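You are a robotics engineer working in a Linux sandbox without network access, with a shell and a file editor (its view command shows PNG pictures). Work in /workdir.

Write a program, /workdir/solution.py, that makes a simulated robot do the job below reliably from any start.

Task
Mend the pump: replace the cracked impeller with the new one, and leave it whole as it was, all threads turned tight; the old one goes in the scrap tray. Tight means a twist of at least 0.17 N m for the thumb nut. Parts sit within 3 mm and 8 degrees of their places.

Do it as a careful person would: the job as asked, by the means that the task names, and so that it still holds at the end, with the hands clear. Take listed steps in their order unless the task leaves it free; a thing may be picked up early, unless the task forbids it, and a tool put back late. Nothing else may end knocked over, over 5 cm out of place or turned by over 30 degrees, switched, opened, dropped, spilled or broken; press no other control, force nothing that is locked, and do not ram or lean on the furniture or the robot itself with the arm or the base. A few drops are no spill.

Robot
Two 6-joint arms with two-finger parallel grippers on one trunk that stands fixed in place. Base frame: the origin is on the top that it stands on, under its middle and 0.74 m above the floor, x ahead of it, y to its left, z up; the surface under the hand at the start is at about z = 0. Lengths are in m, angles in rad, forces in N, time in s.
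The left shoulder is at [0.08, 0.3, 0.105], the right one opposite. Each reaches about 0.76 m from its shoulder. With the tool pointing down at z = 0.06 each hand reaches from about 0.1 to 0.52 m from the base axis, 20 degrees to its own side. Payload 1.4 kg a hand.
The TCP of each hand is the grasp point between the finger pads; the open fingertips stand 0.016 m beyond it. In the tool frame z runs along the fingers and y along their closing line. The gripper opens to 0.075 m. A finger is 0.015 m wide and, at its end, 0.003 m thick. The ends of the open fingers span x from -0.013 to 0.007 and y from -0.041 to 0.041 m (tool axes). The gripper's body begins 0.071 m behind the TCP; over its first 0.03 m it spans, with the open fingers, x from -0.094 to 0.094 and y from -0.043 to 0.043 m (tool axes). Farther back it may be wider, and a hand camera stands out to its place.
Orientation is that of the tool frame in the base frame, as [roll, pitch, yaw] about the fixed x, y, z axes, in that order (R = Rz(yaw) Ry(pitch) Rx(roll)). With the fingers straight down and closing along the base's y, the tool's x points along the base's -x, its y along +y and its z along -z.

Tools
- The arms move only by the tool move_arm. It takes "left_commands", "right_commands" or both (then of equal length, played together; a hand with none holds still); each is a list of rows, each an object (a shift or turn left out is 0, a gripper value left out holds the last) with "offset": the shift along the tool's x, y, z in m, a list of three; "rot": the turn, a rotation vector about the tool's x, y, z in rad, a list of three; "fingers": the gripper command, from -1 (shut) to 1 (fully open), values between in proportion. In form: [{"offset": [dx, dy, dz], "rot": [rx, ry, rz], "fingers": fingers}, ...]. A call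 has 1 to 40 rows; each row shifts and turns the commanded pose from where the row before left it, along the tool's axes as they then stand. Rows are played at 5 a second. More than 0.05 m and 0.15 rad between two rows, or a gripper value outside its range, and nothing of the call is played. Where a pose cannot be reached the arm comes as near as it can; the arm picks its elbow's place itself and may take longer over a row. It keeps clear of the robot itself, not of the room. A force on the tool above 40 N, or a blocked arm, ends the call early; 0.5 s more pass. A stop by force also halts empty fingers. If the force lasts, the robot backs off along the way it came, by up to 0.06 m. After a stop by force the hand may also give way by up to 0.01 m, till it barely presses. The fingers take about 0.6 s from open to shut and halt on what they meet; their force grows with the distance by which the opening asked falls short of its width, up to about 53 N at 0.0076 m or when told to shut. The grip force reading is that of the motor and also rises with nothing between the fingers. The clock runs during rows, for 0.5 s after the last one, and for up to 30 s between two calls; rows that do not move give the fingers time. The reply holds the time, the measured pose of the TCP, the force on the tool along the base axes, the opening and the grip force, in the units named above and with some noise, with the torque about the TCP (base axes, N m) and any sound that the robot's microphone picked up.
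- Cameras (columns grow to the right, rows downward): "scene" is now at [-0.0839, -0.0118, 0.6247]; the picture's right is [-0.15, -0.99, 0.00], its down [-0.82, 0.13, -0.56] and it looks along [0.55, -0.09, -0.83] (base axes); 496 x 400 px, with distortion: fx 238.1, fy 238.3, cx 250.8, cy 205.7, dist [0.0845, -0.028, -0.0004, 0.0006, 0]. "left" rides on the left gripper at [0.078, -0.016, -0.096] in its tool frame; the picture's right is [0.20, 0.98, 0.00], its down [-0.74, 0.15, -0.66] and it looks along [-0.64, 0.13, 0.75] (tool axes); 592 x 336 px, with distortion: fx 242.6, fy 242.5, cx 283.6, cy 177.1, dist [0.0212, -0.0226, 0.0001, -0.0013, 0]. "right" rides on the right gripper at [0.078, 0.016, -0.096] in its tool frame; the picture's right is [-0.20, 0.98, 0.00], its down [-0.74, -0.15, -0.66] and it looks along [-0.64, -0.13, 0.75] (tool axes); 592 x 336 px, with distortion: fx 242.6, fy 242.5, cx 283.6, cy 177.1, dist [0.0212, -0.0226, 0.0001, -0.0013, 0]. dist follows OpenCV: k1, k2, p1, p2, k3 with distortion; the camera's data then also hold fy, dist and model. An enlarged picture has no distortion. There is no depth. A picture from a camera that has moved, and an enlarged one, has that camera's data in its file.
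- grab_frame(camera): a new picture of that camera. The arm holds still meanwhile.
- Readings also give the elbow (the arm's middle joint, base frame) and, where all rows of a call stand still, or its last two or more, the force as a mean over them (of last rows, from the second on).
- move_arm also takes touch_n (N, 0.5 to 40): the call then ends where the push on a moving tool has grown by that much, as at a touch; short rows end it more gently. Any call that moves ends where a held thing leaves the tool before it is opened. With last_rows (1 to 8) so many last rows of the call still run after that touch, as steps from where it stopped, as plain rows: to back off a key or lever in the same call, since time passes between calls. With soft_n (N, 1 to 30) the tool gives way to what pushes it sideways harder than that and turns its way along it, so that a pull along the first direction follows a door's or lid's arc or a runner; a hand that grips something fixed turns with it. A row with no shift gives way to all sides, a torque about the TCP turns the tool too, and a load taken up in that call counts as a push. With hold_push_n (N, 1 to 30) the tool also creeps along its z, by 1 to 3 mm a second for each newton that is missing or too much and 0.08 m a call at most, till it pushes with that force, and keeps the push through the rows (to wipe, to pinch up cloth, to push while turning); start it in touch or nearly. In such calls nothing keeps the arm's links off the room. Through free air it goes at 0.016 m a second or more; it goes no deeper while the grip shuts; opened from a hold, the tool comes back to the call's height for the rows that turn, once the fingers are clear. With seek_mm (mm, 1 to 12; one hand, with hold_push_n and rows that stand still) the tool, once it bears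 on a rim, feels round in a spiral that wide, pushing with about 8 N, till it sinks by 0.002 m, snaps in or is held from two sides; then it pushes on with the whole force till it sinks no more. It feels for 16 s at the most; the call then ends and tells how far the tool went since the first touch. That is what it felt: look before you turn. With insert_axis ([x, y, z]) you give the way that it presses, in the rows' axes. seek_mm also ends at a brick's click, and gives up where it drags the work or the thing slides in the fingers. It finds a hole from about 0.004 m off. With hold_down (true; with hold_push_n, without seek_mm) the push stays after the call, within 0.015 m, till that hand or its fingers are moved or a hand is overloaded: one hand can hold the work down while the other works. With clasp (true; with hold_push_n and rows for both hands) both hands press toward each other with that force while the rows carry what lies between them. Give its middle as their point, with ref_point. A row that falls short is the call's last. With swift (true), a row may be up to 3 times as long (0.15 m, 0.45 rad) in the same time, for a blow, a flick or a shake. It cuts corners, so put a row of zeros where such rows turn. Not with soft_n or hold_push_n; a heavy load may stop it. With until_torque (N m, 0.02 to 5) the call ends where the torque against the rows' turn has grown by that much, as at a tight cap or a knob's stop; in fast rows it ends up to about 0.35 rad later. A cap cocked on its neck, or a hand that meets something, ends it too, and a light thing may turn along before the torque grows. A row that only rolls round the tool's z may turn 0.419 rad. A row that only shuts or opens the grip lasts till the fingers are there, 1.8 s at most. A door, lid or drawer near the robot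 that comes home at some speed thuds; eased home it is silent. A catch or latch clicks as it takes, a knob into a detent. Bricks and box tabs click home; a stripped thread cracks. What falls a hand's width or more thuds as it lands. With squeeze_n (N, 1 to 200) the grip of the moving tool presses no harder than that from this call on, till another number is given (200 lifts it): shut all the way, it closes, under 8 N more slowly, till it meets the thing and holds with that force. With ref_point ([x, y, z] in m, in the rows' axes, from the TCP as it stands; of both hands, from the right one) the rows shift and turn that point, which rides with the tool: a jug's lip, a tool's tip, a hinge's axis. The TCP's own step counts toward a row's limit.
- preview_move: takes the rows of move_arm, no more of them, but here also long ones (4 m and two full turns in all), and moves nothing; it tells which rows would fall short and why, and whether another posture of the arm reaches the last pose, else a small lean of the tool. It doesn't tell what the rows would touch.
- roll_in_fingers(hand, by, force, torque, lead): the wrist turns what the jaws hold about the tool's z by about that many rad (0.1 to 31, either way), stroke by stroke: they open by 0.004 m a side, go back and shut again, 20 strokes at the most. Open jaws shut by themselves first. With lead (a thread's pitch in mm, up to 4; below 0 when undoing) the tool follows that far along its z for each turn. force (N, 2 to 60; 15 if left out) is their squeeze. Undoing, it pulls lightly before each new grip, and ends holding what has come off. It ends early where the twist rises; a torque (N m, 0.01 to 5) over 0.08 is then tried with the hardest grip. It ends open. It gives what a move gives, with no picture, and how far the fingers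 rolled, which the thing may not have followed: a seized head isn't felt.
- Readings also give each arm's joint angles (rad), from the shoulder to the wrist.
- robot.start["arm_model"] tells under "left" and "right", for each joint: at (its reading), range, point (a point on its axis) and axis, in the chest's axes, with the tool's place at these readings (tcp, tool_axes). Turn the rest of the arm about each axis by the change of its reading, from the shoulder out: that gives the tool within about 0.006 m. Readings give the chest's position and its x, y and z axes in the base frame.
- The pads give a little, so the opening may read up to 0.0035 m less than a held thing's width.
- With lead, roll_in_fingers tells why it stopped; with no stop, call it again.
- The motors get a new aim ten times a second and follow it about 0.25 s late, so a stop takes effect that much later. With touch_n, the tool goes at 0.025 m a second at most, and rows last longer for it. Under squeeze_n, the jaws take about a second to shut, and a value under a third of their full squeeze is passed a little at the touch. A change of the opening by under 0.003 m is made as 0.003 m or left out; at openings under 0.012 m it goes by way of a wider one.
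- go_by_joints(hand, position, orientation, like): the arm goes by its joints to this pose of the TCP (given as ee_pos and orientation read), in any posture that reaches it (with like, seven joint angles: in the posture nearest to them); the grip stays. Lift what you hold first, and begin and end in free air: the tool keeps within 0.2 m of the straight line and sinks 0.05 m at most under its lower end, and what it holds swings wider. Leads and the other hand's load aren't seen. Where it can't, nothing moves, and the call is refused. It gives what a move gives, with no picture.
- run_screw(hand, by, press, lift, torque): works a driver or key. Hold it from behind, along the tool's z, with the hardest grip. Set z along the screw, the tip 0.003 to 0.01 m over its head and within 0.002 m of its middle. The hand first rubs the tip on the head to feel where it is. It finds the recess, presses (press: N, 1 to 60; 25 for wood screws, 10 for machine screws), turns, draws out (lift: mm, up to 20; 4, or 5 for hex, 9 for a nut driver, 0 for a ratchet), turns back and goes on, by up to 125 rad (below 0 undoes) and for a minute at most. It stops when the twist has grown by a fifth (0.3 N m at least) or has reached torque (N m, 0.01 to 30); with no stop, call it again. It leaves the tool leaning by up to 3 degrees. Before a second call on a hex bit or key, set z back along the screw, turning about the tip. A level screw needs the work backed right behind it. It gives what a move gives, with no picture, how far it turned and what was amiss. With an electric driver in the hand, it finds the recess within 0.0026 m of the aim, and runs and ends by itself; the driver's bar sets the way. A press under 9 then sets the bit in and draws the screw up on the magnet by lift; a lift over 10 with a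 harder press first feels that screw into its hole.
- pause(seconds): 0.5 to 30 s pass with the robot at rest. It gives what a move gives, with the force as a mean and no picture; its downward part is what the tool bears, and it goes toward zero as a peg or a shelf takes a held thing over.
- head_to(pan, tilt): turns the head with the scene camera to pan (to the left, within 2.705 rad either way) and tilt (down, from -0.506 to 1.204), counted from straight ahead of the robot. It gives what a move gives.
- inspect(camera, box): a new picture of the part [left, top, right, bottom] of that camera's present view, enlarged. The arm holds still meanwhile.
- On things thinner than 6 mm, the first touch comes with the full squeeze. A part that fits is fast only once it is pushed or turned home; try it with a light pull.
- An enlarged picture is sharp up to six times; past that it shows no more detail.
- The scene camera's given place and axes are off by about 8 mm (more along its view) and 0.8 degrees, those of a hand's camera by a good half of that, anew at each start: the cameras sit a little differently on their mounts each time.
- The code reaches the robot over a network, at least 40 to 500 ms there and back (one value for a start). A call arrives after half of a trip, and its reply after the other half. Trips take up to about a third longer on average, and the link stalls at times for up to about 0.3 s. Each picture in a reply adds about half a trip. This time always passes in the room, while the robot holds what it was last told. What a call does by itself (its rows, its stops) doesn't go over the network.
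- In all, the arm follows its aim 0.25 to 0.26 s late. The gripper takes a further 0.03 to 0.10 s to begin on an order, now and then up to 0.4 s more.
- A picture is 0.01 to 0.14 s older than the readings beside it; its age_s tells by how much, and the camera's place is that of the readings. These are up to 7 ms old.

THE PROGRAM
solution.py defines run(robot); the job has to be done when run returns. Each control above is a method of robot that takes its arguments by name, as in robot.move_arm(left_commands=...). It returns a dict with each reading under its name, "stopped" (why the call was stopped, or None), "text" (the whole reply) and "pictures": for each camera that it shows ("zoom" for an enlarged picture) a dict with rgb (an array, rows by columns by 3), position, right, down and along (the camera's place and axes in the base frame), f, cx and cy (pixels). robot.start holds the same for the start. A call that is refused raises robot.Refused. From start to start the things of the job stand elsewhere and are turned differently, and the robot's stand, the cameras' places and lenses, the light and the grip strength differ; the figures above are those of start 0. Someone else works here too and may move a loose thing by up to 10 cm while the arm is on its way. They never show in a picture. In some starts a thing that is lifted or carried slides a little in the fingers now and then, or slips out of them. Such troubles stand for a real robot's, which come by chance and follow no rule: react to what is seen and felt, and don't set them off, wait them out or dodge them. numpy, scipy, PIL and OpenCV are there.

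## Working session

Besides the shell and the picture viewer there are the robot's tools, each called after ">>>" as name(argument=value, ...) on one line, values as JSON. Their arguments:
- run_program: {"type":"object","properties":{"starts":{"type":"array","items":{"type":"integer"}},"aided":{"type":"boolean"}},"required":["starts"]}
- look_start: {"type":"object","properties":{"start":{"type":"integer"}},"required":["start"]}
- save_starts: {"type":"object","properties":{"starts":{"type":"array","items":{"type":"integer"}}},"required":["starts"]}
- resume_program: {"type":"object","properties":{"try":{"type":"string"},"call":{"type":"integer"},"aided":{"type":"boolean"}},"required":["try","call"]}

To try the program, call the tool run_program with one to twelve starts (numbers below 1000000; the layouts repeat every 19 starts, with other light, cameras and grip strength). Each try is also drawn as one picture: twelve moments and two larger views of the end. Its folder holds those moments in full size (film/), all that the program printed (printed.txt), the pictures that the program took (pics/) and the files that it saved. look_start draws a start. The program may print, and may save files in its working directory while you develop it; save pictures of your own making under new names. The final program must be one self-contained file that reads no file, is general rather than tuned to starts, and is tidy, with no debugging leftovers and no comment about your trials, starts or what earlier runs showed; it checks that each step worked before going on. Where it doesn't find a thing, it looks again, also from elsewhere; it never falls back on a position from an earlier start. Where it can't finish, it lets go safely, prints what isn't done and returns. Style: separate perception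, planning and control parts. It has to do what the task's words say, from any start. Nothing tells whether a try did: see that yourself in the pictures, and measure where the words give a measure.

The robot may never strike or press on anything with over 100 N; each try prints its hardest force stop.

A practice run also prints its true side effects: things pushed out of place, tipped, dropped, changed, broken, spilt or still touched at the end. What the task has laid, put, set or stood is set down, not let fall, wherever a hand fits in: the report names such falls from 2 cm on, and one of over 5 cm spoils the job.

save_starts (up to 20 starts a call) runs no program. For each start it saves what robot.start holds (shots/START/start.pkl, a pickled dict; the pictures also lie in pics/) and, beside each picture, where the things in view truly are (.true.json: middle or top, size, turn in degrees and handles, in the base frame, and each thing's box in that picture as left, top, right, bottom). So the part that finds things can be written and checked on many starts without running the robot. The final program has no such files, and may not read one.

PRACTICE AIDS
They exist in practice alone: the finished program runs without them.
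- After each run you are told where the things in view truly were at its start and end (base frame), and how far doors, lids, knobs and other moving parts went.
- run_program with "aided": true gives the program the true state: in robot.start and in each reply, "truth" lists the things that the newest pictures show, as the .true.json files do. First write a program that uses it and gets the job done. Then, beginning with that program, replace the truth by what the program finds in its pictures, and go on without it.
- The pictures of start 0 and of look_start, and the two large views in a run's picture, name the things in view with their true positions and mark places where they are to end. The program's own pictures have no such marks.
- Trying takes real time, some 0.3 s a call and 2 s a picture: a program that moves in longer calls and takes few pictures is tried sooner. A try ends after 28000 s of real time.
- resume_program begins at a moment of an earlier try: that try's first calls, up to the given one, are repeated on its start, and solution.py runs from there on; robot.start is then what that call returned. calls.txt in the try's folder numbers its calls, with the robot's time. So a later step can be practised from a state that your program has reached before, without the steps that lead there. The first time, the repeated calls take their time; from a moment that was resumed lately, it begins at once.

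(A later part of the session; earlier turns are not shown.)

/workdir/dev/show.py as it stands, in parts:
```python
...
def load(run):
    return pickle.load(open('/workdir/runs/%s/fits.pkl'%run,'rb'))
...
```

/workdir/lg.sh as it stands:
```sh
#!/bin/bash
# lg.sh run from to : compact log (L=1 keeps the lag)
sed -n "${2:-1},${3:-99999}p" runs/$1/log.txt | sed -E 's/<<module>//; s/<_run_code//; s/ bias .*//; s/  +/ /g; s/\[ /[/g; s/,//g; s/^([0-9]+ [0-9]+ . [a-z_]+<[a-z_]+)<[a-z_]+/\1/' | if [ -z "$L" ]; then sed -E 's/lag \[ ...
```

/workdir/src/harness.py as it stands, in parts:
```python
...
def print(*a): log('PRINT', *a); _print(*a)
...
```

```bash
cd /workdir; W=170 ./lg.sh 028_start18 555 634 | grep -v "corrected\|sight_pump" 
```

```text
 T new impeller (0.138 0.073 0.034) -105.0 2
351 586 l travel<carry_over [150.2 76.1 58.0] [1.9 -2.7] roll -0.00 f [1.9 -2.1 -0.6] mz -0.02 w 0.0108 part [149.9 75.9 20.3]
 fit 74 regard_grip<set_down<put_aside 0.86 123 at [151.6 73.9 17.2] by [1.7 -2.0 -3.1] [-2.1 -1.5 0.2] 0.1s
 T new impeller (0.136 0.073 0.02) -106.0 1
353 588 l move<set_down [148.7 75.2 44.4] [0.3 -0.7] roll -0.00 f [0.2 -1.3 0.4] mz -0.02 w 0.0108 part [149.0 74.5 3.5]
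 T new impeller (0.136 0.074 0.019) -105.0 0
354 589 l slide<set_down [149.2 76.1 43.4] [0.4 -0.7] roll -0.00 f [1.1 -2.6 4.7] mz -0.01 w 0.0108 part [149.6 75.3 2.5]
355 590 l slide<set_down [148.9 75.8 43.1] [0.4 -0.7] roll -0.00 f [1.2 -2.0 9.4] mz -0.01 w 0.011 part [149.3 75.1 2.2]
356 591 l relax<slide [148.7 75.8 43.5] [0.3 -0.6] roll 0.00 f [-0.3 0.1 -0.1] mz -0.02 w 0.011 part [148.9 75.1 2.6]
357 592 l let_go<release [148.9 75.8 43.6] [0.4 -0.7] roll -0.00 f [0.7 0.9 1.1] mz -0.01 w 0.036
358 594 l move<release [148.3 76.1 68.6] [0.2 -0.7] roll 0.00 f [0.0 0.2 -1.1] mz -0.02 w 0.036
 fit 75 regard<set_down<put_aside 0.90 168 at [148.7 75.3 2.3] by [-0.3 0.2 -0.3] [0.2 0.1 0.6] 0.2s
361 596 l travel<pick_up [148.7 75.8 82.3] [0.0 0.0] roll -0.00 f [-0.2 1.6 -1.0] mz -0.02 w 0.036
 fit 76 regard<pick_up<fetch 0.87 183 at [149.0 75.7 2.0] by [0.3 0.4 -0.3] [0.3 0.1 -0.1] 1.0s
364 600 l travel<pick_up [149.5 75.9 65.4] [0.1 -0.2] roll -0.00 f [-0.1 0.0 1.1] mz 0.03 w 0.036
 fit 77 regard<pick_up<fetch 0.90 168 at [150.0 75.5 1.8] by [1.0 -0.3 -0.2] [-0.2 -0.0 0.2] 0.1s
366 602 l move<grip [149.8 75.6 60.0] [0.0 0.0] roll -0.01 f [-0.4 0.7 0.2] mz 0.03 w 0.036
367 603 l move<grip [149.2 75.7 44.6] [0.0 -0.1] roll -0.00 f [-0.5 -0.3 1.5] mz 0.0 w 0.036
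 T new impeller (0.136 0.074 0.019) -106.0 0
368 605 l shut<close_on [149.1 75.9 44.8] [0.0 0.0] roll -0.00 f [-0.1 0.0 -0.2] mz 0.03 w 0.0134
 T new impeller (0.136 0.074 0.034) -106.0 0
369 606 l move<pick_up [148.7 76.9 59.8] [-0.1 0.3] roll -0.00 f [0.1 0.1 -2.0] mz -0.01 w 0.0115 part [148.9 76.5 16.7]
 T new impeller (0.329 0.051 0.102) -151.0 0
371 611 l travel<mate [345.1 55.8 126.4] [-0.7 -0.3] roll -1.30 f [1.4 -3.2 0.7] mz 0.0 w 0.0113 part [344.2 54.9 83.4]
 fit 79 regard_grip<hover<mate 0.81 124 at [343.9 55.8 84.4] by [0.2 1.5 2.1] [1.5 -0.4 -0.7] 0.1s
 T new impeller (0.329 0.051 0.094) -151.0 1
373 612 l settle<hover [343.8 54.9 117.0] [0.5 -1.6] roll -1.31 f [2.3 -2.4 0.6] mz 0.05 w 0.0113 part [344.0 54.6 76.1]
 T new impeller (0.329 0.051 0.095) -151.0 2
374 613 l settle<hover [344.2 55.5 118.2] [0.1 -2.5] roll -1.31 f [1.4 -2.3 0.0] mz 0.02 w 0.0113 part [344.1 54.4 77.3]
 T new impeller (0.33 0.051 0.096) -151.0 2
375 614 l settle<hover [344.3 55.8 118.6] [0.4 -2.2] roll -1.31 f [2.0 -2.4 -0.3] mz -0.02 w 0.0113 part [344.4 55.0 77.7]
 fit 81 regard_grip<hover<mate 0.80 124 at [344.9 56.5 79.1] by [0.1 0.8 1.3] [0.6 -0.1 -0.0] 0.1s
 T new impeller (0.329 0.05 0.095) -152.0 2
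377 616 l settle<hover [343.8 54.8 117.8] [-0.2 -2.7] roll -1.32 f [1.9 -0.6 0.3] mz 0.04 w 0.0113 part [343.7 54.5 78.2]
 T new impeller (0.329 0.051 0.095) -152.0 2
378 617 l settle<hover [344.6 56.0 118.4] [0.1 -2.5] roll -1.32 f [1.8 -1.1 0.3] mz 0.0 w 0.0113 part [344.6 55.8 78.8]
 fit 83 regard_grip<hover<mate 0.82 125 at [344.6 55.2 77.9] by [-0.0 -0.4 -0.7] [0.0 0.0 0.0] 0.1s
 T new impeller (0.329 0.051 0.092) -151.0 1
380 619 l dip<mate [344.5 55.6 113.8] [-0.6 -1.7] roll -1.32 f [-1.3 2.8 2.0] mz -0.02 w 0.0113 part [344.0 55.6 73.5]
 T new impeller (0.329 0.052 0.092) -152.0 1
381 621 l shut<mate [345.0 55.9 114.9] [-0.5 -1.6] roll -1.32 f [0.3 0.2 -0.8] mz 0.03 w 0.0142 part [344.6 56.0 74.6]
 T new impeller (0.33 0.052 0.082) -152.0 1
!! 382 move_arm stopped in row 5 (left hand): it sank and bears again or is held from two sides; the commanded pose is now the measured one the left tool went since the f
383 636 l seek<mate [344.2 55.3 104.9] [1.1 -0.4] roll -1.32 f [0.0 -0.6 1.0] mz 0.04 w 0.0144 part [344.9 56.2 64.6]
 T new impeller (0.33 0.052 0.082) -152.0 2
385 638 l slide<press_home [345.7 57.1 104.6] [-0.2 -2.2] roll -1.32 f [1.6 -3.6 3.9] mz 0.03 w 0.0144 part [345.5 56.7 64.3]
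386 640 l slide<press_home [345.4 57.3 103.8] [-0.4 -2.6] roll -1.32 f [1.3 -2.4 8.5] mz 0.0 w 0.0144 part [345.1 56.6 63.5]
387 641 l slide<press_home [345.0 56.7 103.1] [-0.5 -2.5] roll -1.32 f [1.0 -1.4 11.4] mz -0.01 w 0.0144 part [344.6 56.1 62.8]
 T new impeller (0.33 0.053 0.08) -152.0 2
388 642 l slide<press_home [345.0 57.0 100.3] [-0.5 -2.5] roll -1.32 f [1.4 -1.2 12.1] mz 0.02 w 0.0144 part [344.6 56.4 60.0]
 T new impeller (0.33 0.052 0.076) -152.0 2
389 643 l slide<press_home [344.9 56.8 96.8] [-0.5 -2.5] roll -1.32 f [-1.4 0.5 11.5] mz 0.0 w 0.0144 part [344.5 56.2 56.5]
390 644 l slide<press_home [345.1 57.1 96.1] [-0.5 -2.5] roll -1.32 f [-0.4 -1.2 12.0] mz 0.0 w 0.0144 part [344.7 56.5 55.8]
 T new impeller (0.33 0.052 0.07) -152.0 2
391 645 l slide<press_home [344.6 56.6 90.5] [-0.6 -2.5] roll -1.32 f [-0.6 -0.4 13.8] mz 0.01 w 0.0144 part [344.1 56.0 50.2]
392 647 l slide<press_home [344.9 56.9 90.6] [-0.6 -2.5] roll -1.32 f [-1.1 -0.2 13.4] mz 0.02 w 0.0144 part [344.4 56.3 50.3]
393 648 l slide<press_home [344.4 56.5 90.2] [-0.4 -2.7] roll -1.32 f [0.5 -1.1 17.8] mz -0.02 w 0.0144 part [344.1 55.8 49.9]
394 649 l slide<press_home [344.5 56.4 89.6] [-0.5 -2.7] roll -1.32 f [-1.2 0.1 19.6] mz -0.01 w 0.0144 part [344.1 55.7 49.3]
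 T new impeller (0.33 0.052 0.07) -151.0 1
395 650 l slide<press_home [343.9 56.8 88.2] [-0.7 -2.7] roll -1.32 f [-0.7 -1.2 23.1] mz -0.02 w 0.0144 part [343.3 56.1 47.9]
396 651 l slide<press_home [343.9 56.9 88.0] [-0.7 -2.6] roll -1.32 f [-1.1 -0.4 22.8] mz -0.03 w 0.0144 part [343.3 56.2 47.7]
397 652 l slide<press_home [343.4 57.2 86.8] [-0.9 -2.5] roll -1.32 f [-0.4 -1.0 25.7] mz 0.03 w 0.0144 part [342.7 56.6 46.5]
398 654 l slide<press_home [343.4 56.8 82.9] [-1.0 -2.4] roll -1.32 f [-0.5 -1.5 28.6] mz -0.03 w 0.0144 part [342.6 56.3 42.6]
399 655 l slide<press_home [343.5 56.8 82.5] [-1.0 -2.4] roll -1.32 f [-1.2 -2.0 29.7] mz -0.02 w 0.0144 part [342.7 56.3 42.2]
 T new impeller (0.33 0.052 0.07) -151.0 0
400 656 l slide<press_home [343.2 57.0 82.1] [-0.8 -2.8] roll -1.32 f [0.3 -2.2 31.1] mz -0.02 w 0.0146 part [342.6 56.2 41.8]
401 657 l relax<slide [345.3 56.9 90.7] [0.6 -3.6] roll -1.32 f [0.8 -2.2 8.0] mz 0.07 w 0.0146 part [345.7 55.5 50.4]
402 658 l let_go<release [344.8 58.0 89.1] [0.6 -3.5] roll -1.33 f [1.0 -1.2 1.3] mz 0.03 w 0.0355
403 659 l move<release [344.7 58.6 111.6] [0.3 -3.6] roll -1.33 f [0.8 -3.2 1.8] mz 0.07 w 0.0355
 fit 85 gauge<install<fit_new 0.95 99 at [344.7 55.6 51.0] by [0.0 0.0 0.6] [-0.0 0.1 0.1] 0.0s
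CHECKPOINT 6 call 404
=== STEP 7 put the cover on
```

```bash
cd /workdir; python - <<'E'
import json,glob
for s in (18,):
    for f in sorted(glob.glob(f'shots/{s}/pics/*scene*.true.json')):
        for t in json.load(open(f)) if isinstance(json.load(open(f)),list) else json.load(open(f)).get('things',[]): print(t)
E
cat dev/dips.py | head -40
```

```text
{'name': 'new impeller', 'centre': [0.206, 0.244, 0.019], 'size': [0.055, 0.048, 0.039], 'yaw': -118.0, 'tilt': 0, 'foot_top_z': [0.0, 0.039], 'box': [203, 177, 220, 194]}
{'name': 'pump cover', 'centre': [0.33, 0.052, 0.085], 'size': [0.1, 0.1, 0.025], 'yaw': -90.0, 'tilt': 0, 'foot_top_z': [0.072, 0.097], 'box': [260, 145, 289, 169]}
{'name': 'thumb nut', 'centre': [0.371, 0.052, 0.084], 'size': [0.023, 0.023, 0.016], 'yaw': -90.0, 'tilt': 0, 'foot_top_z': [0.076, 0.092], 'box': [274, 141, 281, 148]}
{'name': 'thumb nut', 'centre': [0.309, 0.088, 0.084], 'size': [0.023, 0.023, 0.016], 'yaw': -90.0, 'tilt': 0, 'foot_top_z': [0.076, 0.092], 'box': [259, 153, 266, 160]}
{'name': 'thumb nut', 'centre': [0.31, 0.016, 0.084], 'size': [0.023, 0.023, 0.016], 'yaw': -90.0, 'tilt': 0, 'foot_top_z': [0.076, 0.092], 'box': [281, 157, 288, 164]}
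{'name': 'scrap', 'top': [0.29, -0.127, 0.004], 'size': [0.104, 0.094], 'yaw': -117.0}
{'name': 'pump leaflet', 'centre': [0.515, 0.11, 0.133], 'size': [0.42, 0.193, 0.265], 'yaw': -88.0, 'tilt': 0, 'foot_top_z': [0.0, 0.265], 'box': [209, 37, 352, 156]}
{'name': 'scrap tray', 'centre': [0.29, -0.127, 0.014], 'size': [0.11, 0.1, 0.028], 'yaw': -117.0, 'tilt': 0, 'foot_top_z': [0.0, 0.028], 'box': [300, 167, 344, 206]}
import sys,re
for run in sys.argv[1:]:
    L=open('/workdir/runs/%s/log.txt'%run).read().split('\n'); T=None; prev=None; step=''
    for i,l in enumerate(L):
        if l.startswith('==='): step=l[9:]
        if l.strip().startswith('T '): T=l.strip()[2:]
        m=re.search(r'regard_grip<hover.* at (\[.*?\])',l)
        if m: prev=(m.group(1),T)
        if 'dip<mate' in l:
            print(run[4:],step[:22],'seen',prev[0],'true',re.sub(r'^[a-z ]*','',prev[1]),'-> ',l.split('part')[1],'f',re.search(r' f (\[.*?\])',l).group(1),'true',re.sub(r'^[a-z ]*','',T))
```

```bash
cd /workdir; cat dev/show.py; python dev/show.py 028_start18 /tmp/a.png 49 65; python dev/dips.py 028_start{1,4,7,11,16,18} | cut -c1-200
```

```text
"""python dev/show.py run out idx... : draws the fits of a run"""
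import sys,pickle
sys.path.insert(0,'/workdir/dev')
from prog import *
def load(run):
    return pickle.load(open('/workdir/runs/%s/fits.pkl'%run,'rb'))
def mkview(p):
    v=View.__new__(View); v.__dict__=dict(p['view']); v.rgb=cv2.imdecode(v.rgb,1); v.covered=cv2.imdecode(v.covered,0); v.channels=channels(v.rgb,0.8); return v
OLD=np.dtype([(n,EDGE[n]) for n in EDGE.names[:-1]])
def mkshape(p):
    if 'loose' in p: e=np.frombuffer(p['edges'],EDGE).copy()
    else:
        o=np.frombuffer(p['edges'],OLD); e=np.zeros(len(o),EDGE)
        for n in OLD.names: e[n]=o[n]
    return Shape([e],p['posts'],p['solids'])
def draw(v,shape,T,label='',S=2,guess=None):
    im=cv2.resize(v.rgb,None,fx=S,fy=S,interpolation=cv2.INTER_CUBIC)
    cs,_=cv2.findContours(cv2.resize(v.covered,None,fx=S,fy=S,interpolation=cv2.INTER_NEAREST),cv2.RETR_LIST,cv2.CHAIN_APPROX_NONE)
    cv2.drawContours(im,cs,-1,(0,128,255),1)
    if shape is not None:
        sh,px,n=shape.seen(v,inverse(v.pose)@T)
        if len(px):
            off,cl=nearest_edges(v,px,n,sh['sign'],2)
            for p,o,c in zip(px,off,cl): cv2.circle(im,tuple(np.round((p+.5)*S-.5).astype(int)),1,(0,255,0) if abs(o)<1 and c>.3 else (255,0,0),-1)
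    cv2.putText(im,label,(5,20),0,.6,(255,255,255),2)
    return im
def sheet(ims,out,cols=2):
    h=max(i.shape[0] for i in ims); w=max(i.shape[1] for i in ims); rows=(len(ims)+cols-1)//cols
    M=np.zeros((rows*h,cols*w,3),np.uint8)
    for k,i in enumerate(ims): M[k//cols*h:k//cols*h+i.shape[0],k%cols*w:k%cols*w+i.shape[1]]=i
    cv2.imwrite(out,M[...,::-1])
if __name__=='__main__':
    P=load(sys.argv[1]); ims=[]; idx=list(map(int,sys.argv[3:]))
    for k in idx:
        p=P[k]; v=mkview(p); sh=mkshape(p)
        if p['k'].get('squash'): sh=sh.mapped(squashing(*p['k']['squash']))
        ims.append(draw(v,sh,p['fit'],'%d %s %.2f'%(k,p['tag'],p['support']),S=1.5 if len(idx)<=4 else 1))
    sheet(ims,sys.argv[2],2 if len(idx)<=6 else 3)
start1 6 fit the new impeller seen [283.4 -47.6 77.7] true (0.28, -0.049, 0.098) -30.0 1 ->   [282.5 -47.0 69.9] f [-1.8, 2.2, 0.5] true (0.28, -0.049, 0.091) -30.0 1
start1 7 put the cover on seen [282.8 -47.3 93.5] true (0.28, -0.049, 0.106) -90.0 1 ->   [282.3 -47.5 81.2] f [-0.7, -0.4, -2.6] true (0.28, -0.048, 0.094) -90.0 1
start1 8 screw on thumb nut 1 seen [323.2 -45.7 92.7] true (0.321, -0.048, 0.103) -109.0 1 ->   [322.7 -45.7 79.8] f [-1.5, -2.3, 0.9] true (0.321, -0.048, 0.09) -109.0 0
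start1 9 screw on thumb nut 2 seen [263.1 -11.4 93.8] true (0.261, -0.013, 0.103) 23.0 2 ->   [261.2 -11.1 80.3] f [-2.2, -1.8, 0.4] true (0.26, -0.012, 0.09) 23.0 0
start1 10 screw on thumb nut  seen [262.5 -82.3 94.5] true (0.26, -0.084, 0.105) 22.0 1 ->   [261.3 -82.8 80.2] f [-0.6, -0.2, 1.2] true (0.26, -0.083, 0.09) 21.0 0
start4 6 fit the new impeller seen [285.4 53.1 78.6] true (0.28, 0.051, 0.099) 89.0 1 ->   [284.8 54.3 69.7] f [-1.3, 1.0, 2.5] true (0.28, 0.052, 0.091) 89.0 1
start4 7 put the cover on seen [284.0 53.2 93.1] true (0.28, 0.052, 0.106) -90.0 1 ->   [282.3 53.3 80.2] f [-1.4, 1.4, -3.6] true (0.28, 0.052, 0.093) -90.0 2
start4 8 screw on thumb nut 1 seen [325.8 53.1 92.8] true (0.321, 0.051, 0.102) 21.0 1 ->   [325.6 54.1 80.7] f [-0.9, 0.6, 2.0] true (0.321, 0.052, 0.09) 21.0 0
start4 9 screw on thumb nut 2 seen [265.0 89.8 94.5] true (0.259, 0.088, 0.104) -1.0 1 ->   [265.3 90.5 80.9] f [-1.7, 1.7, 1.6] true (0.26, 0.088, 0.09) 0.0 0
start4 10 screw on thumb nut  seen [263.9 18.2 91.9] true (0.26, 0.016, 0.1) 21.0 2 ->   [263.8 18.8 81.0] f [-1.7, 2.5, -0.9] true (0.26, 0.016, 0.09) 21.0 0
start7 6 fit the new impeller seen [277.7 -56.3 79.2] true (0.279, -0.049, 0.1) -28.0 1 ->   [278.0 -55.5 69.2] f [-1.0, 1.6, 1.8] true (0.28, -0.049, 0.09) -28.0 2
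start7 7 put the cover on seen [277.5 -56.0 92.0] true (0.28, -0.048, 0.104) -90.0 2 ->   [277.0 -56.3 81.2] f [-0.9, -0.7, -3.7] true (0.28, -0.047, 0.093) -90.0 0
start7 8 screw on thumb nut 1 seen [318.8 -56.3 92.8] true (0.321, -0.048, 0.101) 25.0 1 ->   [317.2 -55.6 81.2] f [-0.5, 0.1, 2.2] true (0.321, -0.048, 0.09) 25.0 0
start7 9 screw on thumb nut 2 seen [257.5 -20.2 92.2] true (0.26, -0.013, 0.101) 11.0 0 ->   [256.4 -20.1 81.1] f [-0.1, -0.9, 0.6] true (0.26, -0.012, 0.09) 11.0 0
start7 10 screw on thumb nut  seen [257.4 -92.0 93.0] true (0.26, -0.084, 0.102) 7.0 1 ->   [256.4 -92.0 81.2] f [-2.4, -1.0, 1.4] true (0.26, -0.083, 0.09) 8.0 0
start11 6 fit the new impeller seen [277.8 10.4 78.1] true (0.279, 0.002, 0.098) 28.0 1 ->   [277.2 10.1 70.0] f [-2.0, -3.4, 0.4] true (0.279, 0.002, 0.091) 27.0 1
start11 7 put the cover on seen [278.4 10.5 91.4] true (0.28, 0.002, 0.104) -90.0 0 ->   [278.0 10.7 80.1] f [-1.9, 2.5, -3.3] true (0.28, 0.002, 0.093) -90.0 1
start11 8 screw on thumb nut 1 seen [318.6 9.9 92.8] true (0.32, 0.0, 0.102) 23.0 1 ->   [319.2 10.6 84.3] f [0.2, 0.2, 0.4] true (0.321, 0.001, 0.094) 23.0 1
start11 9 screw on thumb nut 2 seen [258.0 46.4 92.8] true (0.259, 0.038, 0.102) 16.0 1 ->   [258.0 46.2 80.8] f [-1.1, 1.7, 1.1] true (0.26, 0.037, 0.09) 16.0 0
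start11 10 screw on thumb nut  seen [257.2 -25.6 91.5] true (0.258, -0.035, 0.101) 20.0 1 ->   [258.2 -24.3 80.1] f [-3.4, 3.4, -1.1] true (0.26, -0.034, 0.09) 21.0 0
start16 6 fit the new impeller seen [278.1 55.7 79.5] true (0.281, 0.052, 0.099) -89.0 0 ->   [276.5 56.4 70.2] f [-3.0, 3.2, 0.8] true (0.281, 0.052, 0.091) -90.0 1
start16 7 put the cover on seen [276.2 55.4 92.3] true (0.28, 0.05, 0.104) -90.0 1 ->   [275.9 56.5 82.5] f [-0.3, 0.8, -3.0] true (0.279, 0.052, 0.096) -90.0 1
start16 8 screw on thumb nut 1 seen [317.7 56.2 93.6] true (0.32, 0.051, 0.103) 31.0 1 ->   [317.0 56.5 80.6] f [-0.5, 2.3, -0.2] true (0.321, 0.052, 0.09) 31.0 0
start16 9 screw on thumb nut 2 seen [256.2 90.9 93.9] true (0.259, 0.087, 0.103) 21.0 1 ->   [255.9 91.9 81.2] f [-1.6, 1.5, 0.4] true (0.26, 0.088, 0.09) 21.0 0
start16 10 screw on thumb nut  seen [256.5 20.6 91.3] true (0.259, 0.017, 0.099) 25.0 1 ->   [256.0 20.2 81.5] f [-2.1, 1.9, 0.2] true (0.26, 0.016, 0.09) 26.0 0
start18 6 fit the new impeller seen [345.0 55.8 79.2] true (0.33, 0.051, 0.096) -150.0 3 ->   [345.3 55.1 75.5] f [-3.5, 1.7, 4.2] true (0.33, 0.051, 0.094) -150.0 3
start18 6 fit the new impeller seen [345.1 54.6 76.9] true (0.33, 0.05, 0.094) -148.0 3 ->   [345.0 54.6 75.8] f [-2.2, 2.4, 4.9] true (0.33, 0.05, 0.094) -148.0 2
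start18 6 fit the new impeller seen [344.9 54.9 78.0] true (0.33, 0.049, 0.094) -150.0 3 ->   [345.3 54.9 76.8] f [-0.8, 1.3, 4.7] true (0.33, 0.049, 0.094) -149.0 2
start18 6 fit the new impeller seen [345.1 55.1 82.0] true (0.33, 0.049, 0.097) -149.0 2 ->   [344.7 55.0 78.0] f [-2.2, 2.4, 4.0] true (0.33, 0.049, 0.097) -149.0 2
start18 6 fit the new impeller seen [344.6 55.2 77.9] true (0.329, 0.051, 0.095) -152.0 2 ->   [344.0 55.6 73.5] f [-1.3, 2.8, 2.0] true (0.329, 0.051, 0.092) -151.0 1
start18 7 put the cover on seen [344.5 55.9 92.6] true (0.329, 0.052, 0.105) -90.0 1 ->   [343.7 56.3 80.9] f [-1.1, -0.3, -3.0] true (0.329, 0.052, 0.094) -90.0 1
start18 8 screw on thumb nut 1 seen [385.7 56.1 92.2] true (0.37, 0.05, 0.103) 21.0 1 ->   [385.4 57.1 83.4] f [-1.9, 2.5, 0.0] true (0.37, 0.051, 0.095) 21.0 1
start18 9 screw on thumb nut 2 seen [323.3 90.2 93.3] true (0.308, 0.086, 0.103) 32.0 1 ->   [323.2 90.6 85.6] f [-2.0, 1.3, 2.0] true (0.308, 0.086, 0.096) 32.0 0
start18 10 screw on thumb nut  seen [325.3 20.5 91.9] true (0.309, 0.016, 0.101) 21.0 0 ->   [325.0 21.2 80.6] f [0.4, 0.6, 0.1] true (0.31, 0.016, 0.09) 21.0 0
```

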